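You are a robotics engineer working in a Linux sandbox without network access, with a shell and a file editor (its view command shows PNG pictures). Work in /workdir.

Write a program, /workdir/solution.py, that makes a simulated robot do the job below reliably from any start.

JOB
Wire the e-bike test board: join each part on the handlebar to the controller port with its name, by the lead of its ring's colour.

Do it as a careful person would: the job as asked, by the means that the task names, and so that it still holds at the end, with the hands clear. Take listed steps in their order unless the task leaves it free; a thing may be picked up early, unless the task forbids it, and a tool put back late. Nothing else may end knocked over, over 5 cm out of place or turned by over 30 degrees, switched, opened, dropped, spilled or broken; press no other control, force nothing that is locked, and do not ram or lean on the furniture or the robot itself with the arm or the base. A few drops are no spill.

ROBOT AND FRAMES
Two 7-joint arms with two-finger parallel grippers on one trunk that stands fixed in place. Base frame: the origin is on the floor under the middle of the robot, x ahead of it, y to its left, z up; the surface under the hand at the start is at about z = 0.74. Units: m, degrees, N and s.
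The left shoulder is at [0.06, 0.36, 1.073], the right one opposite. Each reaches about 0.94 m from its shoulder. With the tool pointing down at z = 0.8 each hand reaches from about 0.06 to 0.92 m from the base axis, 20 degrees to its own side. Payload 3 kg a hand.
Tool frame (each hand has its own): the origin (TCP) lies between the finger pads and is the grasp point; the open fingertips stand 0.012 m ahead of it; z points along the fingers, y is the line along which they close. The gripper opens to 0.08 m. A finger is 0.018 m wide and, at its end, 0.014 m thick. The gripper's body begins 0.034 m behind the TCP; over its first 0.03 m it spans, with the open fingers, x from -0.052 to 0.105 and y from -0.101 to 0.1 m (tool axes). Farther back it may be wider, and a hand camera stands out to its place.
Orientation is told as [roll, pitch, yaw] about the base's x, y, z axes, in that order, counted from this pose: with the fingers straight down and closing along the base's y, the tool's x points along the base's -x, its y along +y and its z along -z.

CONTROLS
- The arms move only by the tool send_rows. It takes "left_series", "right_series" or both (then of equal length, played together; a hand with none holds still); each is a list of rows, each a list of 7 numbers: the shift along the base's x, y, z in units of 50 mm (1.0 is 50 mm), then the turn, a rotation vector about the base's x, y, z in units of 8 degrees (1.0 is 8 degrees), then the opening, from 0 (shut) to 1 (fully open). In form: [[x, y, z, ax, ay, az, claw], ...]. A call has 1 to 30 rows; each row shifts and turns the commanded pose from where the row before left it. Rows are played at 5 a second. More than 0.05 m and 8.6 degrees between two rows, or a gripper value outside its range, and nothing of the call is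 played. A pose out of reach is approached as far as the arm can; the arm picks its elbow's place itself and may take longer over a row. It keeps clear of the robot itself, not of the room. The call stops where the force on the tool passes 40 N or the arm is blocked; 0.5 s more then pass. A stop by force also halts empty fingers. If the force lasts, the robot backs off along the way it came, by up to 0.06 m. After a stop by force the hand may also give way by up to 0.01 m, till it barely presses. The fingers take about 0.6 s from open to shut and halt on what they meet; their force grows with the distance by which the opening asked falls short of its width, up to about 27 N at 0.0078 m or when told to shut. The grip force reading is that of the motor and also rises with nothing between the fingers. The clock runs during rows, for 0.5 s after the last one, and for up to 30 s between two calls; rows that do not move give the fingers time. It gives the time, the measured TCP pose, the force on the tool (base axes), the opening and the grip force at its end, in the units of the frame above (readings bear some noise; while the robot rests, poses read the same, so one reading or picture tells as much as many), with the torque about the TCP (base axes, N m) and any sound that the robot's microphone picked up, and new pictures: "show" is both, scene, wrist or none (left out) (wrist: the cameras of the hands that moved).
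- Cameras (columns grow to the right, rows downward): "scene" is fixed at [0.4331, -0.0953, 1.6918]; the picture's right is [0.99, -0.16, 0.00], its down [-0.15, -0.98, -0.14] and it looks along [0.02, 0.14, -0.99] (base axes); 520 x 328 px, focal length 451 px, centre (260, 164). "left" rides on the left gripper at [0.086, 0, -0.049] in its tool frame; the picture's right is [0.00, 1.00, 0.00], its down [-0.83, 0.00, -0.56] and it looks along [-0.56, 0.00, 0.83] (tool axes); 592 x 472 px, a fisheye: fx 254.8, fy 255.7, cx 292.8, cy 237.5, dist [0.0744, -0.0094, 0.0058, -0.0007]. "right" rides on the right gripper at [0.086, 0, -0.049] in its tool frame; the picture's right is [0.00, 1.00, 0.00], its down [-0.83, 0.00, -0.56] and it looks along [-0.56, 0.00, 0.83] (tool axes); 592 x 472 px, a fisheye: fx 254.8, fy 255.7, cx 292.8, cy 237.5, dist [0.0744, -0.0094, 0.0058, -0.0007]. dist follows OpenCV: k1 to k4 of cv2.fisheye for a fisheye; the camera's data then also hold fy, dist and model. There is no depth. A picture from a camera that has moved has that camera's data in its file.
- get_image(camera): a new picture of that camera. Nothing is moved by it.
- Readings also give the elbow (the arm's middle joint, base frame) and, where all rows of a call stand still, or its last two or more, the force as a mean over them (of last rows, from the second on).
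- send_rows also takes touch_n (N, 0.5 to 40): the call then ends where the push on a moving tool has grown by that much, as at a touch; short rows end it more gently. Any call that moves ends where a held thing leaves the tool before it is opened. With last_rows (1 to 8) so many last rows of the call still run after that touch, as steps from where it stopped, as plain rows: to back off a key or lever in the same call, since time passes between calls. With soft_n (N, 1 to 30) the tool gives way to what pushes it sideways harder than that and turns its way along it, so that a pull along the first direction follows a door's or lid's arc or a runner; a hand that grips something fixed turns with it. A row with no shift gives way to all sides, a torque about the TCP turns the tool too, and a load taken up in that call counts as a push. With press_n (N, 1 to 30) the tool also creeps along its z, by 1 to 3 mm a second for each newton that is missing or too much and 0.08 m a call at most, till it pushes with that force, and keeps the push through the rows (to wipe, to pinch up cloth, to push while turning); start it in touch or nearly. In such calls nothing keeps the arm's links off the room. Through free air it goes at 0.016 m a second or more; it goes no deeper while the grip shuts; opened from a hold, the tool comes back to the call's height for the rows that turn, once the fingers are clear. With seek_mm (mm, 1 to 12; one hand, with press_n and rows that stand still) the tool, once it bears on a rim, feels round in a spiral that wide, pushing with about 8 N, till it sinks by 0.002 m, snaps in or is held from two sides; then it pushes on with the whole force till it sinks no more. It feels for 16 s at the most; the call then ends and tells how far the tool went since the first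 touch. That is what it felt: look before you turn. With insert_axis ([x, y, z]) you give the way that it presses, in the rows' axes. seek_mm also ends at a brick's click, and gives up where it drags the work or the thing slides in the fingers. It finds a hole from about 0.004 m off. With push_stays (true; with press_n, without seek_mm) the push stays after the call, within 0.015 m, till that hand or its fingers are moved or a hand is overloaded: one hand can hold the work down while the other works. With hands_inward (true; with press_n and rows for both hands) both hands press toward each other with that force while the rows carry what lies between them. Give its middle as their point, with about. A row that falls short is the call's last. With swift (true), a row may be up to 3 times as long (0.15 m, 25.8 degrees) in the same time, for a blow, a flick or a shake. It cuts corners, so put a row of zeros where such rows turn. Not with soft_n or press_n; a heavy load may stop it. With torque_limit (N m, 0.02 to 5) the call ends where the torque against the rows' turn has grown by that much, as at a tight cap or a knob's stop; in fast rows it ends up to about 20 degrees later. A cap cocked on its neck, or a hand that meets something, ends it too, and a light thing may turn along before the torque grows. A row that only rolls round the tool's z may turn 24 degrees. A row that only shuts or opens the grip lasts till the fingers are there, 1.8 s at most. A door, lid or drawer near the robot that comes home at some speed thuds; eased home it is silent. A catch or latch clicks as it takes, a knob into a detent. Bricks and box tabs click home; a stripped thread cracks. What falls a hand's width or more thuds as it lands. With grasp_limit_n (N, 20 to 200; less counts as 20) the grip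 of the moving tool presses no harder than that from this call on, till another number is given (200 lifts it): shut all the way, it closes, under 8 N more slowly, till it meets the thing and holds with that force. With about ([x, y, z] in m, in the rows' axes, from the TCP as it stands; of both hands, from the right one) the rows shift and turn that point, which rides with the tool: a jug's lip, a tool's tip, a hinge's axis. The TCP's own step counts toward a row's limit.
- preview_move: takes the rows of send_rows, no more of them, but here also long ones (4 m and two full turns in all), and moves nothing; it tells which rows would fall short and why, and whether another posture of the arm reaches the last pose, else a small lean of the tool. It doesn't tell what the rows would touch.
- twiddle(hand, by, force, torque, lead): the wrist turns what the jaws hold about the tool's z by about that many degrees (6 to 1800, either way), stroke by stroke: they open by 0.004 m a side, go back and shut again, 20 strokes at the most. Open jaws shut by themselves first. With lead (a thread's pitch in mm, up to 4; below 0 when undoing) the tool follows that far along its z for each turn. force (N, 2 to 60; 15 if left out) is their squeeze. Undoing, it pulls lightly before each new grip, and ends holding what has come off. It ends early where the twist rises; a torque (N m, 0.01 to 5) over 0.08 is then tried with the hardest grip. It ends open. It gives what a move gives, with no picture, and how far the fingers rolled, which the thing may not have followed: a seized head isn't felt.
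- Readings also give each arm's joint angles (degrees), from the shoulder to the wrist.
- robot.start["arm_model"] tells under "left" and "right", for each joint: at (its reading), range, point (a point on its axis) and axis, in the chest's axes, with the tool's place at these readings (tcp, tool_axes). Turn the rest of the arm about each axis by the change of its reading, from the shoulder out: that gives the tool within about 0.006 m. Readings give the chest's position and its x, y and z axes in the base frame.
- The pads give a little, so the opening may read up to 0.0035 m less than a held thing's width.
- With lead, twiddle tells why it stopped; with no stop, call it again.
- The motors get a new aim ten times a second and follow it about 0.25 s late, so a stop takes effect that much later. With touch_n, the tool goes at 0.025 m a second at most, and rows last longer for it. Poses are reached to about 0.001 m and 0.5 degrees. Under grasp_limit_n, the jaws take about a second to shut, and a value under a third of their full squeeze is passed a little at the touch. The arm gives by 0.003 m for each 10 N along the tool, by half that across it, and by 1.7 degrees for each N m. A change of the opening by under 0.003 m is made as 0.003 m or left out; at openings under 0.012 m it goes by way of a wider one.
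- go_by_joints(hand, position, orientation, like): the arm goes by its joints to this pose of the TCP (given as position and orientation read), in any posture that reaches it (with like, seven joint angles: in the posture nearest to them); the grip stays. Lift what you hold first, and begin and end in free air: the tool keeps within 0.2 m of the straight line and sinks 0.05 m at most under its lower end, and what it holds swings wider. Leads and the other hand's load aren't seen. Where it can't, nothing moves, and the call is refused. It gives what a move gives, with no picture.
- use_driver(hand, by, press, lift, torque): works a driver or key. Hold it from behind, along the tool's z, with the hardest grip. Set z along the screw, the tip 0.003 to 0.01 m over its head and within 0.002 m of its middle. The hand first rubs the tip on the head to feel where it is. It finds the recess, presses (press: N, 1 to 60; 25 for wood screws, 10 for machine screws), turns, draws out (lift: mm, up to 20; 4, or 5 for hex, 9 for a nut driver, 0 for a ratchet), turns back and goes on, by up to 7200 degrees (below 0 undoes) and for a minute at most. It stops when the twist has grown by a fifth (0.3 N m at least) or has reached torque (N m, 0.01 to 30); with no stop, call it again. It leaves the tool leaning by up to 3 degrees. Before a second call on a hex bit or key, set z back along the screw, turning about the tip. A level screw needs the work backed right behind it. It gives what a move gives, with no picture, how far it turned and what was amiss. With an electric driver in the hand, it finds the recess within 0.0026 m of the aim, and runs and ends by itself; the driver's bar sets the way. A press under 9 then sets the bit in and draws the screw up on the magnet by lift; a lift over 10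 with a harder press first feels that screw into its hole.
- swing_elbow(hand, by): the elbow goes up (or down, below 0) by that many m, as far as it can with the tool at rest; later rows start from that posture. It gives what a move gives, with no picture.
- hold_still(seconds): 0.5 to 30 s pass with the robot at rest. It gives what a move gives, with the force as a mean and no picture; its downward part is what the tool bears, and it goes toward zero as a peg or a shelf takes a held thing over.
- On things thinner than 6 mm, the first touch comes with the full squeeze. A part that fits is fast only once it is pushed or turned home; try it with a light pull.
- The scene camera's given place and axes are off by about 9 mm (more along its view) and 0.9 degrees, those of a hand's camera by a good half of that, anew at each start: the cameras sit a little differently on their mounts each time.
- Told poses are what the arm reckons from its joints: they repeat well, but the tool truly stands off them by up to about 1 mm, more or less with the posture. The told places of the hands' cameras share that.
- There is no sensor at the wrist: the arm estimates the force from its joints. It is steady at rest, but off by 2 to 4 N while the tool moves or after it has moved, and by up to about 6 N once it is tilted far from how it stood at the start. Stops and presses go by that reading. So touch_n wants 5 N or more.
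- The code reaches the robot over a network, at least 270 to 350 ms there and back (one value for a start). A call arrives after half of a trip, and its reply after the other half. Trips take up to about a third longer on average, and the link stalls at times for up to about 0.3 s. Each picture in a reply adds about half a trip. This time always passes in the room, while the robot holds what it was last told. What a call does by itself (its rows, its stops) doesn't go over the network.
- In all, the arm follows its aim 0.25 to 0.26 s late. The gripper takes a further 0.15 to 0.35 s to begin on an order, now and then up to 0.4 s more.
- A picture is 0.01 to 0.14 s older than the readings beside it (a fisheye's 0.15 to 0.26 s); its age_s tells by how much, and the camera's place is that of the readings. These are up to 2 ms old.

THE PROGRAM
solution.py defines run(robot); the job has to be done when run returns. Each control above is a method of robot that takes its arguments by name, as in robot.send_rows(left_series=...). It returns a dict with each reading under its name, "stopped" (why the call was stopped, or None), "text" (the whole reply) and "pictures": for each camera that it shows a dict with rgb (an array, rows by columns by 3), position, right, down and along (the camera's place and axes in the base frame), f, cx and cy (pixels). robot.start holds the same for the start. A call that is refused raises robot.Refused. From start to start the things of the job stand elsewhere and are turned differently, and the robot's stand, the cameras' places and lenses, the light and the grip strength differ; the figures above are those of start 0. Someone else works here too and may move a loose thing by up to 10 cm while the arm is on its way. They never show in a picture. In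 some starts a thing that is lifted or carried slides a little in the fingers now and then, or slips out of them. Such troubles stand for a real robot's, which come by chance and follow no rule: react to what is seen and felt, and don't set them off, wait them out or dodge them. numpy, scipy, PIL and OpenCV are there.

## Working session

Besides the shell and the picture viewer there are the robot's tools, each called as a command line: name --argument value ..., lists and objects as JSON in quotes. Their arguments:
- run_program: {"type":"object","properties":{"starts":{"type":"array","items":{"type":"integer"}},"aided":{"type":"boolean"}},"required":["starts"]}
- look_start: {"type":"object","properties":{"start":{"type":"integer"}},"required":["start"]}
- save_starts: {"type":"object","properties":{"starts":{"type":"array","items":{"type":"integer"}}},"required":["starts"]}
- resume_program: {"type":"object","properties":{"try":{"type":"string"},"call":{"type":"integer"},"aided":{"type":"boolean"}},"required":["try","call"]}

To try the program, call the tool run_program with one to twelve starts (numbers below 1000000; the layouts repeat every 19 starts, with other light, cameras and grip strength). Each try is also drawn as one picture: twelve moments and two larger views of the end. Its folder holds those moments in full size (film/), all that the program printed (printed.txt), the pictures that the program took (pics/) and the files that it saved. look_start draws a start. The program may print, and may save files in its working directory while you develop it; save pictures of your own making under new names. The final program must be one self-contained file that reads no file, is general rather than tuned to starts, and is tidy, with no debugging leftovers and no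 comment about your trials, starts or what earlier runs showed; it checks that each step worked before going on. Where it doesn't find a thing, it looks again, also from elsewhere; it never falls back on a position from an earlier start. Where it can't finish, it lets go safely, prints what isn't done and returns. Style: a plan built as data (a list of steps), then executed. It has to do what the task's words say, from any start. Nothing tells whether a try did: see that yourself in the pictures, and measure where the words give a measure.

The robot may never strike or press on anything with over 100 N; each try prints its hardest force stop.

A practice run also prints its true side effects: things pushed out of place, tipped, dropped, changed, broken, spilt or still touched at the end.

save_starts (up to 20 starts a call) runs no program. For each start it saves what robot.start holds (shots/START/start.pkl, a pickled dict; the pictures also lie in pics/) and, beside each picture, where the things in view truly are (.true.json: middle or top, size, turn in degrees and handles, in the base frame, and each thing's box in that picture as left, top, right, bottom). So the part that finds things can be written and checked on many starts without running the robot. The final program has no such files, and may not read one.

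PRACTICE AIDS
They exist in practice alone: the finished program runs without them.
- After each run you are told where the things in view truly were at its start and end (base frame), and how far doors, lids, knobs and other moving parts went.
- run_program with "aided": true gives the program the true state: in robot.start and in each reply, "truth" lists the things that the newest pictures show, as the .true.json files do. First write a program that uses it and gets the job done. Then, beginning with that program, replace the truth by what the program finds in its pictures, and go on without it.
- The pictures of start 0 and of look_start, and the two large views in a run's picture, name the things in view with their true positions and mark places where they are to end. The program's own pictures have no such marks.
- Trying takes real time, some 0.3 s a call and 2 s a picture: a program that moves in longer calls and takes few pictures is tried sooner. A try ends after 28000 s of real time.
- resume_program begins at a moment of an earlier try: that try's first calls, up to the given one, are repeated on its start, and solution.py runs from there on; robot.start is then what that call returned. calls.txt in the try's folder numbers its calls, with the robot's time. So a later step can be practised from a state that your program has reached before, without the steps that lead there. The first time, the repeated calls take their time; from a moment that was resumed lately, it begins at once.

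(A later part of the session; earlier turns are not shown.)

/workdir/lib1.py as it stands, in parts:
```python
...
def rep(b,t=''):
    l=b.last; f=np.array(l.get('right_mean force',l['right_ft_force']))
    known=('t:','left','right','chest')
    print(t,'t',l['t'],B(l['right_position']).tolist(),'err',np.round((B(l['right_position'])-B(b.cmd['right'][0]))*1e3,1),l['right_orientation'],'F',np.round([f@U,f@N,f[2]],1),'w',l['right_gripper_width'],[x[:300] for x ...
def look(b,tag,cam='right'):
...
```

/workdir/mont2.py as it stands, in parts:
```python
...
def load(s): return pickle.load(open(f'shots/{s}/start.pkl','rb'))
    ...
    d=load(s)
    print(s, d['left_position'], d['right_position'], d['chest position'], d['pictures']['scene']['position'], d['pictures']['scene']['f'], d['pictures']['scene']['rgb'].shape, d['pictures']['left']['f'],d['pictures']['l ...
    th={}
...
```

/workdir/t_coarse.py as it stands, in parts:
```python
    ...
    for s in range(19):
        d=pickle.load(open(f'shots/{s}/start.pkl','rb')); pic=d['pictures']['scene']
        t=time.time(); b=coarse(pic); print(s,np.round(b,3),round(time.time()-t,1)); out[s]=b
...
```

```bash
mkdir -p /workdir/src && cd /workdir && cat > src/p1_base.py <<'E'
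"""Wire the e-bike test board with the right arm.

All geometry is in the board frame: the origin lies on the table under the controller's middle port,
u runs to the right along the board, n into the board and z up. A tool pose is (u, n, z, heading, lean):
the heading (degrees from +u) is where a held plug points, and a lean tips the fingertips that way.
"""
import math
from dataclasses import dataclass, field

import cv2
import numpy as np
from scipy import ndimage, optimize, spatial
from scipy.spatial.transform import Rotation

U, N, Z = np.eye(3)

# The board.
TABLE_HEIGHT = 0.74
PORTS = np.array([[0.040 * i, 0.0, 0.0388] for i in range(-2, 3)])
RINGS = np.array([[0.095 * i, 0.0523, 0.0938] for i in range(-2, 3)])
MARKS = np.vstack([PORTS, RINGS])
FACING = 90.0

FULL_OPENING = 0.08


class Trouble(Exception):
    """A step did not work."""


def unit(vector):
    return vector / np.linalg.norm(vector, axis=-1, keepdims=True)


def wrap(degrees):
    return (degrees + 180.0) % 360.0 - 180.0


def ramp(x, zero, one):
    return np.clip((x - zero) / (one - zero), 0.0, 1.0)


def direction(heading, pitch=0.0):
    h, p = math.radians(heading), math.radians(pitch)
    return np.array([math.cos(h) * math.cos(p), math.sin(h) * math.cos(p), math.sin(p)])


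def tool_axes(heading, lean, roll=0.0):
    return Rotation.from_euler("xyz", [roll, -lean, heading], degrees=True).as_matrix() @ np.diag([-1.0, 1.0, -1.0])


class Frame:
    """An upright frame, given by its origin and yaw in the robot's base frame."""

    def __init__(self, origin=(0.0, 0.0, 0.0), yaw=0.0):
        self.origin, self.yaw = np.array(origin, float), float(yaw)
        self.axes = Rotation.from_euler("z", yaw, degrees=True).as_matrix()

    def to_base(self, points):
        return np.asarray(points) @ self.axes.T + self.origin

    def from_base(self, points):
        return (np.asarray(points) - self.origin) @ self.axes


# ---------------------------------------------------------------------------------------------- cameras

class View:
    """A picture with its camera placed in a frame. `mount` corrects the camera's told place and axes."""

    def __init__(self, picture, frame, mount=np.zeros(6)):
        told = np.array([picture["right"], picture["down"], picture["along"]], float)
        self.rgb = picture["rgb"]
        self.position = frame.from_base(picture["position"] + mount[:3] @ told)
        self.axes = Rotation.from_rotvec(mount[3:]).as_matrix().T @ told @ frame.axes
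        self.focal = (float(picture["f"]), float(picture.get("fy", picture["f"])))
        self.centre = (float(picture["cx"]), float(picture["cy"]))
        self.fisheye = [float(k) for k in picture["dist"]] if "dist" in picture else None

    def stretch(self, angle):
        k, square = self.fisheye, angle * angle
        return 1 + square * (k[0] + square * (k[1] + square * (k[2] + square * k[3])))

    def project(self, points):
        points = np.asarray(points)
        kind = np.float32 if points.dtype == np.float32 else float
        local = (points - self.position.astype(kind)) @ self.axes.T.astype(kind)
        x, y, depth = local[..., 0], local[..., 1], local[..., 2]
        if self.fisheye:
            radius = np.maximum(np.hypot(x, y), 1e-9)
            angle = np.minimum(np.arctan2(radius, depth), 1.5)
            scale = angle * self.stretch(angle) / radius
        else:
            scale = 1 / depth
        return np.stack([self.centre[0] + self.focal[0] * scale * x, self.centre[1] + self.focal[1] * scale * y], -1)

    def sample(self, points, image=None, outside=0):
        """The picture (or an image of its size) at a 2-D array of 3-D points."""
        pixels = self.project(points).astype(np.float32)
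        return cv2.remap(self.rgb if image is None else image, pixels, None, cv2.INTER_LINEAR,
                         borderValue=(outside,) * 4)


def plane(origin, across, along, xs, ys):
    """A grid of points; its columns run over xs and its rows over ys."""
    return origin + xs[None, :, None] * across + ys[:, None, None] * along


def span(half, step):
    count = round(half / step)
    return np.arange(-count, count + 1) * step


# -------------------------------------------------------------------------------------------------- arm

class Arm:
    """One arm, moved through poses of `frame`. It keeps track of the commanded pose."""
    ROW_TIME = 0.2
    ROWS_PER_CALL = 30

    def __init__(self, robot, side):
        self.robot, self.side = robot, side
        self.frame = Frame()
        self.reply = robot.start
        self.opening = FULL_OPENING
        self.aim = np.zeros(6)
        self.aim = self.reading()
        model = robot.start["arm_model"][side]
        self.shoulder = np.array(robot.start["chest position"]) + model["point"][0]

    def reading(self):
        """The measured (x, y, z, yaw, lean, roll) in the base frame."""
        roll, pitch, yaw = self.reply[self.side + "_orientation"]
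        return np.r_[self.reply[self.side + "_position"], self.aim[3] + wrap(yaw - self.aim[3]), -pitch, roll]

    @property
    def pose(self):
        now = self.reading()
        return np.r_[self.frame.from_base(now[:3]), now[3] - self.frame.yaw, now[4]]

    @property
    def axes(self):
        return self.frame.axes.T @ tool_axes(*self.reading()[3:])

    @property
    def width(self):
        return self.reply[self.side + "_gripper_width"]

    def send(self, rows, **options):
        """Play rows; tells whether they ran to their end."""
        self.reply = self.robot.send_rows(**{self.side + "_series": rows}, **options)
        if self.reply["stopped"]:
            self.aim = self.reading()
        return not self.reply["stopped"]

    def rest(self, count):
        return [[0.0] * 6 + [self.opening / FULL_OPENING]] * count

    def grip(self, opening):
        self.opening = opening
        self.send(self.rest(3))

    def move(self, *poses, speed=0.2, turn=38.0, **options):
        """Go through the poses, easing in and out; tells whether it got to the last one."""
        knots = np.array([self.aim] + [np.r_[self.frame.to_base(p[:3]), p[3] + self.frame.yaw, p[4], 0.0]
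                                       for p in poses])
        legs = np.diff(knots, axis=0)
        times = np.maximum(np.linalg.norm(legs[:, :3], axis=1) / speed, np.linalg.norm(legs[:, 3:], axis=1) / turn)
        times = np.r_[0.0, np.cumsum(times + 1e-6)]
        pace = np.r_[0.5, np.ones(max(0, math.ceil(times[-1] / self.ROW_TIME) - 1)), 0.5]
        clock = np.r_[0.0, np.cumsum(pace)] * times[-1] / pace.sum()
        path = np.stack([np.interp(clock, times, column) for column in knots.T], 1)
        rows = []
        for here, there in zip(path, path[1:]):
            spin = Rotation.from_matrix(tool_axes(*there[3:]) @ tool_axes(*here[3:]).T).as_rotvec(degrees=True)
            rows.append(np.r_[(there[:3] - here[:3]) / 0.05, spin / 8, self.opening / FULL_OPENING].tolist())
        rows += self.rest(1)
        for first in range(0, len(rows), self.ROWS_PER_CALL):
            self.aim = path[min(first + self.ROWS_PER_CALL, len(path) - 1)]
            if not self.send(rows[first:first + self.ROWS_PER_CALL], **options):
                return False
        return True

    def picture(self, camera=None):
        camera = camera or self.side
        return self.robot.get_image(camera=camera)["pictures"][camera]
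E
cat > src/p2_board.py <<'E'


# ------------------------------------------------------------------------------------------------ board

def locate_board(picture):
    """The board's rough frame from the scene camera: a pale controller with five dark parts behind it."""
    view, step = View(picture, Frame()), 0.005
    xs, ys = np.arange(0.1, 1.15, step), np.arange(-0.65, 0.65, step)
    typical = np.median(view.rgb.max(2))
    low, high = (view.sample(plane((TABLE_HEIGHT + z) * Z, U, N, xs, ys), outside=90).astype(np.float32) + 1
                 for z in (0.066, 0.121))
    pale = ramp(low[..., 2] / low.max(2), 0.7, 0.8) * ramp(low.max(2) / typical, 0.4, 1.4)
    dark = ramp(high.max(2) / typical, 0.8, 0.5)
    x, y = np.meshgrid(span(0.26, step), span(0.26, step))

    def contrast(image, inside, outside):
        return cv2.filter2D(image, -1, (inside / inside.sum() - outside / outside.sum()).astype(np.float32))

    found = []
    for yaw in range(-135, 45, 3):
        cos, sin, _ = direction(yaw)
        u, n = x * cos + y * sin, y * cos - x * sin
        top = (abs(u) < 0.103) & (abs(n - 0.025) < 0.023)
        rim = (abs(u) < 0.16) & (abs(n + 0.006) < 0.054) & ((abs(u) > 0.112) | (n < -0.025))
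        parts = (abs(u) < 0.22) & (abs((u + 0.0475) % 0.095 - 0.0475) < 0.027) & (abs(n - 0.073) < 0.019)
        beside = (abs(u) < 0.22) & (abs(abs(n - 0.06) - 0.09) < 0.02)
        _, score, _, (column, row) = cv2.minMaxLoc(contrast(pale, top, rim) + contrast(dark, parts, beside))
        found.append((score, xs[column], ys[row], yaw))
    score, x, y, yaw = max(found)
    return Frame((x, y, TABLE_HEIGHT), yaw) if score > 1.15 else None


def find_mark(view, index, reach):
    """The pixel of a port (a dark dot) or a ring (a coloured circle) within `reach` of its expected place."""
    is_ring, step = index >= len(PORTS), 0.0004
    size = 0.014 if is_ring else 0.006
    offsets = span(size + reach, step)
    patch = view.sample(plane(MARKS[index], U, Z, offsets, offsets)).astype(np.float32)
    radius = np.hypot(*np.meshgrid(span(size, step), span(size, step)))
    if is_ring:
        image, model = np.ptp(patch, axis=2), ramp(abs(radius - 0.0095), 0.0035, 0.0005)
    else:
        image, model = patch.mean(2), ramp(radius, 0.0018, 0.0044)
    scores = cv2.matchTemplate(image, model.astype(np.float32), cv2.TM_CCOEFF_NORMED)
    _, best, _, (column, row) = cv2.minMaxLoc(scores)
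    if best < 0.75 or not (0 < row < len(scores) - 1 and 0 < column < len(scores) - 1):
        return None
    shift = [(at - len(scores) // 2 + 0.5 * (a - c) / min(a - 2 * b + c, -1e-9)) * step
             for at, (a, b, c) in ((column, scores[row, column - 1:column + 2]), (row, scores[row - 1:row + 2, column]))]
    return view.project(MARKS[index] + shift[0] * U + shift[1] * Z)


def calibrate(pictures, frame, mount, marks, reach):
    """Fit the board's frame and the hand camera's mount to the marks seen. Also gives the number that agree."""
    sightings = []
    for picture in pictures:
        view = View(picture, frame, mount)
        seen = {index: find_mark(view, index, reach) for index in marks}
        seen = {index: pixel for index, pixel in seen.items() if pixel is not None}
        if seen:
            sightings.append((picture, MARKS[list(seen)], np.array(list(seen.values()))))
    if not sightings:
        return frame, mount, 0

    def misses(x):
        board = Frame(x[:3], math.degrees(x[3]))
        return np.vstack([View(picture, board, x[4:]).project(points) - pixels for picture, points, pixels in sightings])

    def residuals(x):
        return np.r_[misses(x).ravel(), x[4:7] / 0.02, x[7:] / 0.03]

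    x = np.r_[frame.origin, math.radians(frame.yaw), mount]
    for loss in ("soft_l1", "cauchy"):
        x = optimize.least_squares(residuals, x, loss=loss, f_scale=0.5, x_scale=0.01).x
    agreeing = int((np.linalg.norm(misses(x), axis=1) < 1.0).sum())
    return Frame(x[:3], math.degrees(x[3])), x[4:], agreeing
E
cat > src/dev_rec.py <<'E'


import pickle as _pickle, traceback as _tb, time as _time
class _Rec:
    def __init__(s, robot):
        s._r = robot; s.start = robot.start; s.Refused = robot.Refused; s.calls = []
    def __getattr__(s, name):
        f = getattr(s._r, name)
        def call(**kw):
            import inspect
            where = [fr.function for fr in inspect.stack(0)[1:7]]
            r = f(**kw)
            s.calls.append((name, kw, dict(r), where))
            return r
        return call
_real_run = run
def run(robot):
    rec = _Rec(robot); t0 = _time.time()
    try:
        _real_run(rec)
    except Exception:
        print(_tb.format_exc())
    finally:
        print('real s', round(_time.time() - t0), 'cpu', round(_time.process_time()), 'sim', max([c[2].get('t', 0) for c in rec.calls] + [0]))
        _pickle.dump((dict(robot.start), rec.calls), open('rec.pkl', 'wb'))
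E
cat > src/x_survey.py <<'E'


def run(robot):
    left, arm = Arm(robot, 'left'), Arm(robot, 'right')
    left.move((0.25, 0.6, 1.1, 0, 0))
    frame = locate_board(arm.picture('scene'))
    print('coarse', frame.origin, frame.yaw)
    arm.frame = frame; mount = np.zeros(6)
    arm.move((0, -0.09, 0.20, 90, 30))
    pics = [arm.picture()]
    frame, mount, k = calibrate(pics, frame, mount, range(5, 10), 0.035); print(k, frame.origin, frame.yaw)
    frame, mount, k = calibrate(pics, frame, mount, range(10), 0.008); print(k, frame.origin, frame.yaw)
    arm.frame = frame
    for p in [(-0.10, -0.04, 0.14, 70, 30), (0, -0.03, 0.125, 90, 32), (0.10, -0.04, 0.14, 110, 30), (0.27, -0.05, 0.21, 90, -18), (0.10, -0.15, 0.19, 90, 0), (-0.08, -0.05, 0.22, 90, -18)]:
        arm.move(p); pics.append(arm.picture())
    frame, mount, k = calibrate(pics, frame, mount, range(10), 0.008); print(k, frame.origin, frame.yaw, mount)
    frame, mount, k = calibrate(pics, frame, mount, range(10), 0.003); print(k, frame.origin, frame.yaw, mount)
    arm.frame = frame
    r = robot.preview_move(right_series=[[12, -8, 0, 0, 0, 0, 1]]); print({k: v for k, v in r.items()})
    r = robot.preview_move(right_series=[[1, -1, 0, 0, 0, 0, 1]]); print({k: v for k, v in r.items()})
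    truth = [c for c in robot.calls if 'truth' in c[2] and c[0] == 'get_image'][-2][2]['truth']
    t = max([t for t in truth if t['name'] == 'green plug'], key=lambda t: frame.from_base(t['centre'])[0])
    c = frame.from_base(t['centre']); h = wrap(t['yaw'] + 90 - frame.yaw); c = c - 0.004 * direction(h)
    arm.opening = 0.02
    arm.move((c[0], c[1], 0.2, h, 20), (c[0], c[1], 0.055, h, 20)); arm.picture()
    arm.move((c[0], c[1], 0.0152, h, 20), speed=0.025, touch_n=7); arm.picture()
    arm.grip(0); print(arm.width); arm.picture()
    arm.move((c[0], c[1], 0.06, h, 20)); arm.picture()
    arm.move((0.08, -0.1, 0.12, 90, 20), (0.08, -0.04, 0.0475, 90, 20)); arm.picture()
    arm.move((0.08, -0.06, 0.12, 90, 20), (0.0, 0.012, 0.1025, 90, 20)); arm.picture()
E
cat > build.py <<'E'
import sys
parts=sys.argv[1:]
open('/workdir/solution.py','w').write(''.join(open(f'/workdir/src/{p}.py').read() for p in parts))
E
cat > t_cal.py <<'E'
exec(open('src/p1_base.py').read()+open('src/p2_board.py').read())
import pickle,time
for s in range(19):
    d=pickle.load(open(f'shots/{s}/start.pkl','rb')); t=time.time(); f=locate_board(d['pictures']['scene']); print(s,f and (f.origin.round(3),f.yaw),round(time.time()-t,1))
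L=pickle.load(open('runs/002_start0/log.pkl','rb'))
P=[l['pic'] for l in L if l['cam']=='right']
f=Frame((0.572,0.038,0.74),-45); m=np.zeros(6)
for marks,reach in((range(5,10),0.035),(range(10),0.008),(range(10),0.003)):
    t=time.time(); f,m,k=calibrate(P,f,m,marks,reach); print(k,f.origin,f.yaw,m[:3]*1e3,np.degrees(m[3:]),time.time()-t)
E
python t_cal.py; python build.py p1_base p2_board x_survey dev_rec
```

```text
0 (array([0.575, 0.035, 0.74 ]), -42.0) 0.6
1 (array([0.525, 0.095, 0.74 ]), -45.0) 0.5
2 (array([0.58 , 0.055, 0.74 ]), -42.0) 0.5
3 (array([0.635, 0.06 , 0.74 ]), -42.0) 0.5
4 (array([0.64, 0.05, 0.74]), -45.0) 0.5
5 (array([0.545, 0.095, 0.74 ]), -45.0) 0.5
6 (array([0.525, 0.08 , 0.74 ]), -45.0) 0.8
7 (array([0.73 , 0.045, 0.74 ]), -45.0) 0.7
8 (array([0.555, 0.08 , 0.74 ]), -45.0) 0.8
9 (array([0.565, 0.045, 0.74 ]), -45.0) 0.7
10 (array([0.645, 0.04 , 0.74 ]), -45.0) 0.7
11 (array([0.575, 0.065, 0.74 ]), -45.0) 0.7
12 (array([0.585, 0.055, 0.74 ]), -45.0) 0.7
13 (array([0.595, 0.06 , 0.74 ]), -45.0) 0.7
14 (array([0.585, 0.065, 0.74 ]), -42.0) 0.8
15 (array([0.63, 0.  , 0.74]), -42.0) 0.7
16 (array([0.54, 0.09, 0.74]), -45.0) 0.9
17 (array([0.605, 0.025, 0.74 ]), -45.0) 0.9
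18 (array([0.605, 0.015, 0.74 ]), -45.0) 0.8
41 [0.57178935 0.05633899 0.74067574] -44.94699640143724 [3.9174378  3.24865325 9.60985694] [ 0.03630776  0.13798983 -0.37818506] 1.526228666305542
107 [0.57183763 0.05627812 0.74005301] -44.93902440660688 [ 3.70727074  2.42419243 10.08361719] [-0.05098836  0.16238608 -0.38739565] 0.4835844039916992
108 [0.5718402  0.05627817 0.74006036] -44.937509758389176 [ 3.70102259  2.43295788 10.07821977] [-0.05006166  0.16378492 -0.38785981] 0.36898088455200195
```

run_program --starts '[0,1,2,3,4,5,6,7,8,9,10,11]' --aided true

```text
start 0: the program ran to its end; ended at 47 s after 30 calls; force stops 0; side effects: eb green lead b is still touched; picture: runs/007_start0/film.png
truly, at the start (base frame, m): orange lead middle [0.502, -0.077, 0.743]; orange plug middle [0.378, 0.05, 0.746], turned 44.0 degrees; orange plug middle [0.626, -0.204, 0.746], turned -136.0 degrees; yellow lead middle [0.543, 0.039, 0.743]; yellow plug middle [0.42, 0.168, 0.746], turned 43.0 degrees; yellow plug middle [0.665, -0.09, 0.746], turned -137.0 degrees; green lead middle [0.43, -0.043, 0.743]; green plug middle [0.314, 0.092, 0.746], turned 40.0 degrees; green plug middle [0.545, -0.178, 0.746], turned -140.0 degrees; blue lead middle [0.475, -0.013, 0.743]; blue plug middle [0.349, 0.113, 0.746], turned 45.0 degrees; blue plug middle [0.601, -0.138, 0.746], turned -135.0 degrees; red lead middle [0.545, -0.037, 0.743]; red plug middle [0.416, 0.086, 0.746], turned 47.0 degrees; red plug middle [0.674, -0.159, 0.746], turned -133.0 degrees
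truly, at the end (base frame, m): orange lead middle [0.502, -0.077, 0.743]; orange plug middle [0.378, 0.05, 0.746], turned 44.0 degrees; orange plug middle [0.626, -0.204, 0.746], turned -136.0 degrees; yellow lead middle [0.543, 0.039, 0.743]; yellow plug middle [0.42, 0.168, 0.746], turned 43.0 degrees; yellow plug middle [0.665, -0.09, 0.746], turned -137.0 degrees; green lead middle [0.452, 0.002, 0.778]; green plug middle [0.322, 0.066, 0.747], turned 38.0 degrees; green plug middle [0.584, 0.066, 0.835], turned -45.0 degrees; blue lead middle [0.475, -0.013, 0.743]; blue plug middle [0.349, 0.113, 0.746], turned 45.0 degrees; blue plug middle [0.601, -0.138, 0.746], turned -135.0 degrees; red lead middle [0.545, -0.037, 0.743]; red plug middle [0.416, 0.086, 0.746], turned 47.0 degrees; red plug middle [0.674, -0.159, 0.746], turned -133.0 degrees
, 0.753]}], 'pictures': {}}
{'stopped': None, 'text': 'every row is in reach', 'every row is in reach': '', 'truth': [{'name': 'orange lead', 'centre': [0.502, -0.077, 0.743], 'corners': [[0.393, 0.035, 0.746], [0.611, -0.189, 0.746], [0.611, -0.189, 0.746], [0.393, 0.035, 0.746]], 'top_z': 0.746}, {'name': 'orange plug', 'centre': [0.378, 0.05, 0.746], 'size': [0.013, 0.013, 0.048], 'yaw': 44.0, 'tilt': 90, 'foot_top_z': [0.739, 0.753]}, {'name': 'orange plug', 'centre': [0.626, -0.204, 0.746], 'size': [0.013, 0.013, 0.048], 'yaw': -136.0, 'tilt': 90, 'foot_top_z': [0.74, 0.753]}, {'name': 'yellow lead', 'centre': [0.543, 0.039, 0.743], 'corners': [[0.435, 0.153, 0.746], [0.65, -0.074, 0.746], [0.65, -0.074, 0.746], [0.435, 0.153, 0.746]], 'top_z': 0.746}, {'name': 'yellow plug', 'centre': [0.42, 0.168, 0.746], 'size': [0.013, 0.013, 0.048], 'yaw': 43.0, 'tilt': 90, 'foot_top_z': [0.739, 0.753]}, {'name': 'yellow plug',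 'centre': [0.665, -0.09, 0.746], 'size': [0.013, 0.013, 0.048], 'yaw': -137.0, 'tilt': 90, 'foot_top_z': [0.74, 0.753]}, {'name': 'green lead', 'centre': [0.43, -0.043, 0.743], 'corners': [[0.531, -0.162, 0.746], [0.531, -0.162, 0.746], [0.328, 0.075, 0.746], [0.328, 0.075, 0.746]], 'top_z': 0.746}, {'name': 'green plug', 'centre': [0.314, 0.092, 0.746], 'size': [0.013, 0.013, 0.048], 'yaw': 40.0, 'tilt': 90, 'foot_top_z': [0.739, 0.753]}, {'name': 'green plug', 'centre': [0.545, -0.178, 0.746], 'size': [0.013, 0.013, 0.048], 'yaw': -140.0, 'tilt': 90, 'foot_top_z': [0.74, 0.753]}, {'name': 'blue lead', 'centre': [0.475, -0.013, 0.743], 'corners': [[0.365, 0.097, 0.746], [0.586, -0.123, 0.746], [0.586, -0.123, 0.746], [0.365, 0.097, 0.746]], 'top_z': 0.746}, {'name': 'blue plug', 'centre': [0.349, 0.113, 0.746], 'size': [0.013, 0.013, 0.048], 'yaw': 45.0, 'tilt': 90, 'foot_top_z': [0.74, 0.753]}, {'name': 'blue plug', 'centre': [0.601, -0.138, 0.746], 'size': [0.013, 0.013, 0.048], 'yaw': -135.0, 'tilt': 90, 'foot_top_z': [0.74, 0.753]}, {'name': 'red lead', 'centre': [0.545, -0.037, 0.743], 'corners': [[0.432, 0.071, 0.746], [0.658, -0.144, 0.746], [0.658, -0.144, 0.746], [0.432, 0.071, 0.746]], 'top_z': 0.746}, {'name': 'red plug', 'centre': [0.416, 0.086, 0.746], 'size': [0.013, 0.013, 0.048], 'yaw': 47.0, 'tilt': 90, 'foot_top_z': [0.74, 0.753]}, {'name': 'red plug', 'centre': [0.674, -0.159, 0.746], 'size': [0.013, 0.013, 0.048], 'yaw': -133.0, 'tilt': 90, 'foot_top_z': [0.74, 0.753]}], 'pictures': {}}
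0.0115
real s 77 cpu 3 sim 46.0

start 1: the program ran to its end; ended at 44 s after 30 calls; force stops 0; side effects: eb green lead b is still touched; picture: runs/007_start1/film.png
truly, at the start (base frame, m): orange lead middle [0.447, -0.027, 0.743]; orange plug middle [0.321, 0.098, 0.746], turned 45.0 degrees; orange plug middle [0.573, -0.153, 0.746], turned -135.0 degrees; yellow lead middle [0.494, 0.065, 0.743]; yellow plug middle [0.368, 0.19, 0.746], turned 45.0 degrees; yellow plug middle [0.62, -0.06, 0.746], turned -135.0 degrees; green lead middle [0.477, -0.109, 0.743]; green plug middle [0.345, 0.01, 0.746], turned 48.0 degrees; green plug middle [0.608, -0.229, 0.746], turned -132.0 degrees; blue lead middle [0.44, 0.023, 0.743]; blue plug middle [0.314, 0.148, 0.746], turned 45.0 degrees; blue plug middle [0.566, -0.103, 0.746], turned -135.0 degrees; red lead middle [0.507, 0.0, 0.743]; red plug middle [0.38, 0.125, 0.746], turned 45.0 degrees; red plug middle [0.633, -0.124, 0.746], turned -135.0 degrees
truly, at the end (base frame, m): orange lead middle [0.447, -0.027, 0.743]; orange plug middle [0.321, 0.098, 0.746], turned 45.0 degrees; orange plug middle [0.573, -0.153, 0.746], turned -135.0 degrees; yellow lead middle [0.494, 0.065, 0.743]; yellow plug middle [0.368, 0.19, 0.746], turned 45.0 degrees; yellow plug middle [0.62, -0.06, 0.746], turned -135.0 degrees; green lead middle [0.43, 0.01, 0.779]; green plug middle [0.3, 0.04, 0.747], turned 40.0 degrees; green plug middle [0.548, 0.104, 0.835], turned -45.0 degrees; blue lead middle [0.44, 0.023, 0.743]; blue plug middle [0.314, 0.148, 0.746], turned 45.0 degrees; blue plug middle [0.566, -0.103, 0.746], turned -135.0 degrees; red lead middle [0.507, 0.0, 0.743];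 red plug middle [0.38, 0.125, 0.746], turned 45.0 degrees; red plug middle [0.633, -0.124, 0.746], turned -135.0 degrees
 [0.74, 0.753]}], 'pictures': {}}
{'stopped': None, 'text': 'every row is in reach', 'every row is in reach': '', 'truth': [{'name': 'orange lead', 'centre': [0.447, -0.027, 0.743], 'corners': [[0.336, 0.083, 0.746], [0.557, -0.137, 0.746], [0.557, -0.137, 0.746], [0.336, 0.083, 0.746]], 'top_z': 0.746}, {'name': 'orange plug', 'centre': [0.321, 0.098, 0.746], 'size': [0.013, 0.013, 0.048], 'yaw': 45.0, 'tilt': 90, 'foot_top_z': [0.739, 0.753]}, {'name': 'orange plug', 'centre': [0.573, -0.153, 0.746], 'size': [0.013, 0.013, 0.048], 'yaw': -135.0, 'tilt': 90, 'foot_top_z': [0.74, 0.753]}, {'name': 'yellow lead', 'centre': [0.494, 0.065, 0.743], 'corners': [[0.383, 0.175, 0.746], [0.605, -0.045, 0.746], [0.605, -0.045, 0.746], [0.383, 0.175, 0.746]], 'top_z': 0.746}, {'name': 'yellow plug', 'centre': [0.368, 0.19, 0.746], 'size': [0.013, 0.013, 0.048], 'yaw': 45.0, 'tilt': 90, 'foot_top_z': [0.739, 0.753]}, {'name': 'yellow plug', 'centre': [0.62, -0.06, 0.746], 'size': [0.013, 0.013, 0.048], 'yaw': -135.0, 'tilt': 90, 'foot_top_z': [0.74, 0.753]}, {'name': 'green lead', 'centre': [0.477, -0.109, 0.743], 'corners': [[0.361, -0.005, 0.746], [0.592, -0.215, 0.746], [0.592, -0.215, 0.746], [0.361, -0.005, 0.746]], 'top_z': 0.746}, {'name': 'green plug', 'centre': [0.345, 0.01, 0.746], 'size': [0.013, 0.013, 0.048], 'yaw': 48.0, 'tilt': 90, 'foot_top_z': [0.739, 0.753]}, {'name': 'green plug', 'centre': [0.608, -0.229, 0.746], 'size': [0.013, 0.013, 0.048], 'yaw': -132.0, 'tilt': 90, 'foot_top_z': [0.74, 0.753]}, {'name': 'blue lead', 'centre': [0.44, 0.023, 0.743], 'corners': [[0.329, 0.133, 0.746], [0.55, -0.088, 0.746], [0.55, -0.088, 0.746], [0.329, 0.133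, 0.746]], 'top_z': 0.746}, {'name': 'blue plug', 'centre': [0.314, 0.148, 0.746], 'size': [0.013, 0.013, 0.048], 'yaw': 45.0, 'tilt': 90, 'foot_top_z': [0.74, 0.753]}, {'name': 'blue plug', 'centre': [0.566, -0.103, 0.746], 'size': [0.013, 0.013, 0.048], 'yaw': -135.0, 'tilt': 90, 'foot_top_z': [0.74, 0.753]}, {'name': 'red lead', 'centre': [0.507, 0.0, 0.743], 'corners': [[0.395, 0.11, 0.746], [0.618, -0.109, 0.746], [0.618, -0.109, 0.746], [0.395, 0.11, 0.746]], 'top_z': 0.746}, {'name': 'red plug', 'centre': [0.38, 0.125, 0.746], 'size': [0.013, 0.013, 0.048], 'yaw': 45.0, 'tilt': 90, 'foot_top_z': [0.74, 0.753]}, {'name': 'red plug', 'centre': [0.633, -0.124, 0.746], 'size': [0.013, 0.013, 0.048], 'yaw': -135.0, 'tilt': 90, 'foot_top_z': [0.74, 0.753]}], 'pictures': {}}
0.0114
real s 98 cpu 3 sim 43.8

start 2: the program ran to its end; ended at 46 s after 30 calls; force stops 0; side effects: eb green lead b is still touched; picture: runs/007_start2/film.png
truly, at the start (base frame, m): orange lead middle [0.574, -0.065, 0.745]; orange plug middle [0.507, 0.099, 0.747], turned 22.0 degrees; orange plug middle [0.665, -0.217, 0.746], turned -142.0 degrees; yellow lead middle [0.554, 0.011, 0.744]; yellow plug middle [0.432, 0.14, 0.746], turned 41.0 degrees; yellow plug middle [0.664, -0.126, 0.747], turned -150.0 degrees; green lead middle [0.466, -0.101, 0.743]; green plug middle [0.336, 0.021, 0.746], turned 47.0 degrees; green plug middle [0.595, -0.223, 0.746], turned -133.0 degrees; blue lead middle [0.467, -0.01, 0.743]; blue plug middle [0.341, 0.115, 0.746], turned 45.0 degrees; blue plug middle [0.594, -0.135, 0.746], turned -135.0 degrees; red lead middle [0.6, -0.062, 0.743]; red plug middle [0.455, 0.037, 0.746], turned 50.0 degrees; red plug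 middle [0.743, -0.165, 0.746], turned -132.0 degrees
truly, at the end (base frame, m): orange lead middle [0.574, -0.065, 0.745]; orange plug middle [0.507, 0.099, 0.747], turned 22.0 degrees; orange plug middle [0.665, -0.217, 0.746], turned -142.0 degrees; yellow lead middle [0.554, 0.011, 0.744]; yellow plug middle [0.432, 0.14, 0.746], turned 41.0 degrees; yellow plug middle [0.664, -0.126, 0.747], turned -150.0 degrees; green lead middle [0.453, -0.012, 0.778]; green plug middle [0.318, 0.034, 0.747], turned 39.0 degrees; green plug middle [0.583, 0.066, 0.834], turned -45.0 degrees; blue lead middle [0.467, -0.01, 0.743]; blue plug middle [0.341, 0.115, 0.746], turned 45.0 degrees; blue plug middle [0.594, -0.135, 0.746], turned -135.0 degrees; red lead middle [0.6, -0.062, 0.743]; red plug middle [0.455, 0.037, 0.746], turned 50.0 degrees; red plug middle [0.743, -0.165, 0.746], turned -132.0 degrees
[0.74, 0.753]}], 'pictures': {}}
{'stopped': None, 'text': 'every row is in reach', 'every row is in reach': '', 'truth': [{'name': 'orange lead', 'centre': [0.574, -0.065, 0.745], 'corners': [[0.652, -0.2, 0.746], [0.652, -0.2, 0.746], [0.515, 0.079, 0.747], [0.515, 0.079, 0.747]], 'top_z': 0.748}, {'name': 'orange plug', 'centre': [0.507, 0.099, 0.747], 'size': [0.013, 0.013, 0.048], 'yaw': 22.0, 'tilt': 90, 'foot_top_z': [0.737, 0.756]}, {'name': 'orange plug', 'centre': [0.665, -0.217, 0.746], 'size': [0.013, 0.013, 0.048], 'yaw': -142.0, 'tilt': 90, 'foot_top_z': [0.738, 0.755]}, {'name': 'yellow lead', 'centre': [0.554, 0.011, 0.744], 'corners': [[0.654, -0.107, 0.748], [0.654, -0.107, 0.748], [0.446, 0.123, 0.746], [0.446, 0.123, 0.746]], 'top_z': 0.748}, {'name': 'yellow plug', 'centre': [0.432, 0.14, 0.746], 'size': [0.013, 0.013, 0.048], 'yaw': 41.0, 'tilt':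 90, 'foot_top_z': [0.74, 0.753]}, {'name': 'yellow plug', 'centre': [0.664, -0.126, 0.747], 'size': [0.013, 0.013, 0.048], 'yaw': -150.0, 'tilt': 88, 'foot_top_z': [0.739, 0.755]}, {'name': 'green lead', 'centre': [0.466, -0.101, 0.743], 'corners': [[0.352, 0.006, 0.746], [0.579, -0.208, 0.746], [0.579, -0.208, 0.746], [0.352, 0.006, 0.746]], 'top_z': 0.746}, {'name': 'green plug', 'centre': [0.336, 0.021, 0.746], 'size': [0.013, 0.013, 0.048], 'yaw': 47.0, 'tilt': 90, 'foot_top_z': [0.739, 0.753]}, {'name': 'green plug', 'centre': [0.595, -0.223, 0.746], 'size': [0.013, 0.013, 0.048], 'yaw': -133.0, 'tilt': 90, 'foot_top_z': [0.74, 0.753]}, {'name': 'blue lead', 'centre': [0.467, -0.01, 0.743], 'corners': [[0.356, 0.1, 0.746], [0.578, -0.119, 0.746], [0.578, -0.119, 0.746], [0.356, 0.1, 0.746]], 'top_z': 0.746}, {'name': 'blue plug', 'centre': [0.341, 0.115, 0.746], 'size': [0.013, 0.013, 0.048], 'yaw': 45.0, 'tilt': 90, 'foot_top_z': [0.74, 0.753]}, {'name': 'blue plug', 'centre': [0.594, -0.135, 0.746], 'size': [0.013, 0.013, 0.048], 'yaw': -135.0, 'tilt': 90, 'foot_top_z': [0.74, 0.753]}, {'name': 'red lead', 'centre': [0.6, -0.062, 0.743], 'corners': [[0.472, 0.023, 0.746], [0.727, -0.151, 0.746], [0.727, -0.151, 0.746], [0.472, 0.023, 0.746]], 'top_z': 0.746}, {'name': 'red plug', 'centre': [0.455, 0.037, 0.746], 'size': [0.013, 0.013, 0.048], 'yaw': 50.0, 'tilt': 90, 'foot_top_z': [0.74, 0.753]}, {'name': 'red plug', 'centre': [0.743, -0.165, 0.746], 'size': [0.013, 0.013, 0.048], 'yaw': -132.0, 'tilt': 90, 'foot_top_z': [0.74, 0.753]}], 'pictures': {}}
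0.0115
real s 87 cpu 3 sim 44.9

start 3: the program ran to its end; ended at 46 s after 30 calls; force stops 0; side effects: eb green lead b is still touched; picture: runs/007_start3/film.png
truly, at the start (base frame, m): orange lead middle [0.577, -0.081, 0.743]; orange plug middle [0.448, 0.042, 0.746], turned 46.0 degrees; orange plug middle [0.705, -0.204, 0.746], turned -134.0 degrees; yellow lead middle [0.633, 0.019, 0.743]; yellow plug middle [0.511, 0.149, 0.746], turned 43.0 degrees; yellow plug middle [0.755, -0.11, 0.746], turned -137.0 degrees; green lead middle [0.509, -0.049, 0.743]; green plug middle [0.381, 0.074, 0.746], turned 46.0 degrees; green plug middle [0.637, -0.172, 0.746], turned -134.0 degrees; blue lead middle [0.53, -0.009, 0.743]; blue plug middle [0.406, 0.119, 0.746], turned 44.0 degrees; blue plug middle [0.654, -0.137, 0.746], turned -136.0 degrees; red lead middle [0.68, -0.077, 0.743]; red plug middle [0.586, 0.074, 0.747], turned 34.0 degrees; red plug middle [0.776, -0.228, 0.746], turned -146.0 degrees
truly, at the end (base frame, m): orange lead middle [0.577, -0.081, 0.743]; orange plug middle [0.448, 0.042, 0.746], turned 46.0 degrees; orange plug middle [0.704, -0.204, 0.747], turned -134.0 degrees; yellow lead middle [0.633, 0.019, 0.743]; yellow plug middle [0.511, 0.149, 0.746], turned 43.0 degrees; yellow plug middle [0.755, -0.11, 0.746], turned -137.0 degrees; green lead middle [0.53, 0.011, 0.783]; green plug middle [0.391, 0.059, 0.747], turned 48.0 degrees; green plug middle [0.664, 0.077, 0.832], turned -47.0 degrees; blue lead middle [0.53, -0.009, 0.743]; blue plug middle [0.406, 0.119, 0.746], turned 44.0 degrees; blue plug middle [0.654, -0.137, 0.746], turned -136.0 degrees; red lead middle [0.68,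 -0.077, 0.743]; red plug middle [0.586, 0.074, 0.747], turned 34.0 degrees; red plug middle [0.776, -0.228, 0.746], turned -146.0 degrees
, 0.753]}], 'pictures': {}}
{'stopped': None, 'text': 'every row is in reach', 'every row is in reach': '', 'truth': [{'name': 'orange lead', 'centre': [0.577, -0.081, 0.743], 'corners': [[0.464, 0.027, 0.746], [0.689, -0.189, 0.746], [0.689, -0.189, 0.746], [0.464, 0.027, 0.746]], 'top_z': 0.746}, {'name': 'orange plug', 'centre': [0.448, 0.042, 0.746], 'size': [0.013, 0.013, 0.048], 'yaw': 46.0, 'tilt': 90, 'foot_top_z': [0.739, 0.753]}, {'name': 'orange plug', 'centre': [0.705, -0.204, 0.746], 'size': [0.013, 0.013, 0.048], 'yaw': -134.0, 'tilt': 90, 'foot_top_z': [0.74, 0.753]}, {'name': 'yellow lead', 'centre': [0.633, 0.019, 0.743], 'corners': [[0.526, 0.133, 0.746], [0.74, -0.094, 0.746], [0.74, -0.094, 0.746], [0.526, 0.133, 0.746]], 'top_z': 0.746}, {'name': 'yellow plug', 'centre': [0.511, 0.149, 0.746], 'size': [0.013, 0.013, 0.048], 'yaw': 43.0, 'tilt': 90, 'foot_top_z': [0.74, 0.753]}, {'name': 'yellow plug', 'centre': [0.755, -0.11, 0.746], 'size': [0.013, 0.013, 0.048], 'yaw': -137.0, 'tilt': 90, 'foot_top_z': [0.74, 0.753]}, {'name': 'green lead', 'centre': [0.509, -0.049, 0.743], 'corners': [[0.397, 0.059, 0.746], [0.622, -0.157, 0.746], [0.622, -0.157, 0.746], [0.397, 0.059, 0.746]], 'top_z': 0.746}, {'name': 'green plug', 'centre': [0.381, 0.074, 0.746], 'size': [0.013, 0.013, 0.048], 'yaw': 46.0, 'tilt': 90, 'foot_top_z': [0.739, 0.753]}, {'name': 'green plug', 'centre': [0.637, -0.172, 0.746], 'size': [0.013, 0.013, 0.048], 'yaw': -134.0, 'tilt': 90, 'foot_top_z': [0.74, 0.753]}, {'name': 'blue lead', 'centre': [0.53, -0.009, 0.743], 'corners': [[0.421, 0.103, 0.746], [0.639, -0.121, 0.746], [0.639, -0.121, 0.746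], [0.421, 0.103, 0.746]], 'top_z': 0.746}, {'name': 'blue plug', 'centre': [0.406, 0.119, 0.746], 'size': [0.013, 0.013, 0.048], 'yaw': 44.0, 'tilt': 90, 'foot_top_z': [0.74, 0.753]}, {'name': 'blue plug', 'centre': [0.654, -0.137, 0.746], 'size': [0.013, 0.013, 0.048], 'yaw': -136.0, 'tilt': 90, 'foot_top_z': [0.74, 0.753]}, {'name': 'red lead', 'centre': [0.68, -0.077, 0.743], 'corners': [[0.763, -0.209, 0.746], [0.763, -0.209, 0.746], [0.598, 0.056, 0.747], [0.598, 0.056, 0.747]], 'top_z': 0.747}, {'name': 'red plug', 'centre': [0.586, 0.074, 0.747], 'size': [0.013, 0.013, 0.048], 'yaw': 34.0, 'tilt': 88, 'foot_top_z': [0.74, 0.754]}, {'name': 'red plug', 'centre': [0.776, -0.228, 0.746], 'size': [0.013, 0.013, 0.048], 'yaw': -146.0, 'tilt': 90, 'foot_top_z': [0.74, 0.753]}], 'pictures': {}}
0.0115
real s 76 cpu 3 sim 45.0

start 4: the program ran to its end; ended at 48 s after 30 calls; force stops 0; side effects: eb green lead b is still touched; picture: runs/007_start4/film.png
truly, at the start (base frame, m): orange lead middle [0.553, -0.062, 0.743]; orange plug middle [0.428, 0.063, 0.746], turned 45.0 degrees; orange plug middle [0.679, -0.188, 0.746], turned -135.0 degrees; yellow lead middle [0.574, 0.039, 0.744]; yellow plug middle [0.459, 0.162, 0.746], turned 58.0 degrees; yellow plug middle [0.591, -0.121, 0.747], turned 165.0 degrees; green lead middle [0.495, -0.077, 0.743]; green plug middle [0.369, 0.049, 0.746], turned 45.0 degrees; green plug middle [0.621, -0.202, 0.746], turned -135.0 degrees; blue lead middle [0.546, -0.013, 0.743]; blue plug middle [0.42, 0.113, 0.746], turned 45.0 degrees; blue plug middle [0.672, -0.138, 0.746], turned -135.0 degrees; red lead middle [0.654, -0.021, 0.743]; red plug middle [0.541, 0.116, 0.747], turned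 36.0 degrees; red plug middle [0.782, -0.144, 0.746], turned -130.0 degrees
truly, at the end (base frame, m): orange lead middle [0.553, -0.062, 0.743]; orange plug middle [0.428, 0.063, 0.746], turned 45.0 degrees; orange plug middle [0.679, -0.188, 0.746], turned -135.0 degrees; yellow lead middle [0.574, 0.039, 0.744]; yellow plug middle [0.459, 0.162, 0.746], turned 58.0 degrees; yellow plug middle [0.591, -0.121, 0.747], turned 165.0 degrees; green lead middle [0.525, 0.007, 0.777]; green plug middle [0.375, 0.039, 0.747], turned 53.0 degrees; green plug middle [0.664, 0.077, 0.834], turned -45.0 degrees; blue lead middle [0.546, -0.013, 0.743]; blue plug middle [0.42, 0.113, 0.746], turned 45.0 degrees; blue plug middle [0.672, -0.138, 0.746], turned -135.0 degrees; red lead middle [0.654, -0.021, 0.743]; red plug middle [0.541, 0.116, 0.747], turned 36.0 degrees; red plug middle [0.782, -0.144, 0.746], turned -130.0 degrees
9, 0.753]}], 'pictures': {}}
{'stopped': None, 'text': 'every row is in reach', 'every row is in reach': '', 'truth': [{'name': 'orange lead', 'centre': [0.553, -0.062, 0.743], 'corners': [[0.443, 0.048, 0.746], [0.663, -0.173, 0.746], [0.663, -0.173, 0.746], [0.443, 0.048, 0.746]], 'top_z': 0.746}, {'name': 'orange plug', 'centre': [0.428, 0.063, 0.746], 'size': [0.013, 0.013, 0.048], 'yaw': 45.0, 'tilt': 90, 'foot_top_z': [0.739, 0.753]}, {'name': 'orange plug', 'centre': [0.679, -0.188, 0.746], 'size': [0.013, 0.013, 0.048], 'yaw': -135.0, 'tilt': 90, 'foot_top_z': [0.74, 0.753]}, {'name': 'yellow lead', 'centre': [0.574, 0.039, 0.744], 'corners': [[0.597, -0.1, 0.747], [0.597, -0.1, 0.747], [0.477, 0.15, 0.746], [0.477, 0.15, 0.746]], 'top_z': 0.747}, {'name': 'yellow plug', 'centre': [0.459, 0.162, 0.746], 'size': [0.013, 0.013, 0.048],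 'yaw': 58.0, 'tilt': 90, 'foot_top_z': [0.738, 0.755]}, {'name': 'yellow plug', 'centre': [0.591, -0.121, 0.747], 'size': [0.013, 0.013, 0.048], 'yaw': 165.0, 'tilt': 89, 'foot_top_z': [0.738, 0.756]}, {'name': 'green lead', 'centre': [0.495, -0.077, 0.743], 'corners': [[0.384, 0.033, 0.746], [0.605, -0.187, 0.746], [0.605, -0.187, 0.746], [0.384, 0.033, 0.746]], 'top_z': 0.746}, {'name': 'green plug', 'centre': [0.369, 0.049, 0.746], 'size': [0.013, 0.013, 0.048], 'yaw': 45.0, 'tilt': 90, 'foot_top_z': [0.739, 0.753]}, {'name': 'green plug', 'centre': [0.621, -0.202, 0.746], 'size': [0.013, 0.013, 0.048], 'yaw': -135.0, 'tilt': 90, 'foot_top_z': [0.74, 0.753]}, {'name': 'blue lead', 'centre': [0.546, -0.013, 0.743], 'corners': [[0.435, 0.097, 0.746], [0.656, -0.123, 0.746], [0.656, -0.123, 0.746], [0.435, 0.097, 0.746]], 'top_z': 0.746}, {'name': 'blue plug', 'centre': [0.42, 0.113, 0.746], 'size': [0.013, 0.013, 0.048], 'yaw': 45.0, 'tilt': 90, 'foot_top_z': [0.74, 0.753]}, {'name': 'blue plug', 'centre': [0.672, -0.138, 0.746], 'size': [0.013, 0.013, 0.048], 'yaw': -135.0, 'tilt': 90, 'foot_top_z': [0.74, 0.753]}, {'name': 'red lead', 'centre': [0.654, -0.021, 0.743], 'corners': [[0.765, -0.13, 0.746], [0.765, -0.13, 0.746], [0.554, 0.099, 0.748], [0.554, 0.099, 0.748]], 'top_z': 0.748}, {'name': 'red plug', 'centre': [0.541, 0.116, 0.747], 'size': [0.013, 0.013, 0.048], 'yaw': 36.0, 'tilt': 88, 'foot_top_z': [0.739, 0.755]}, {'name': 'red plug', 'centre': [0.782, -0.144, 0.746], 'size': [0.013, 0.013, 0.048], 'yaw': -130.0, 'tilt': 90, 'foot_top_z': [0.739, 0.753]}], 'pictures': {}}
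0.0113
real s 90 cpu 3 sim 47.2

start 5: the program ran to its end; ended at 45 s after 30 calls; force stops 0; side effects: eb green lead b is still touched; picture: runs/007_start5/film.png
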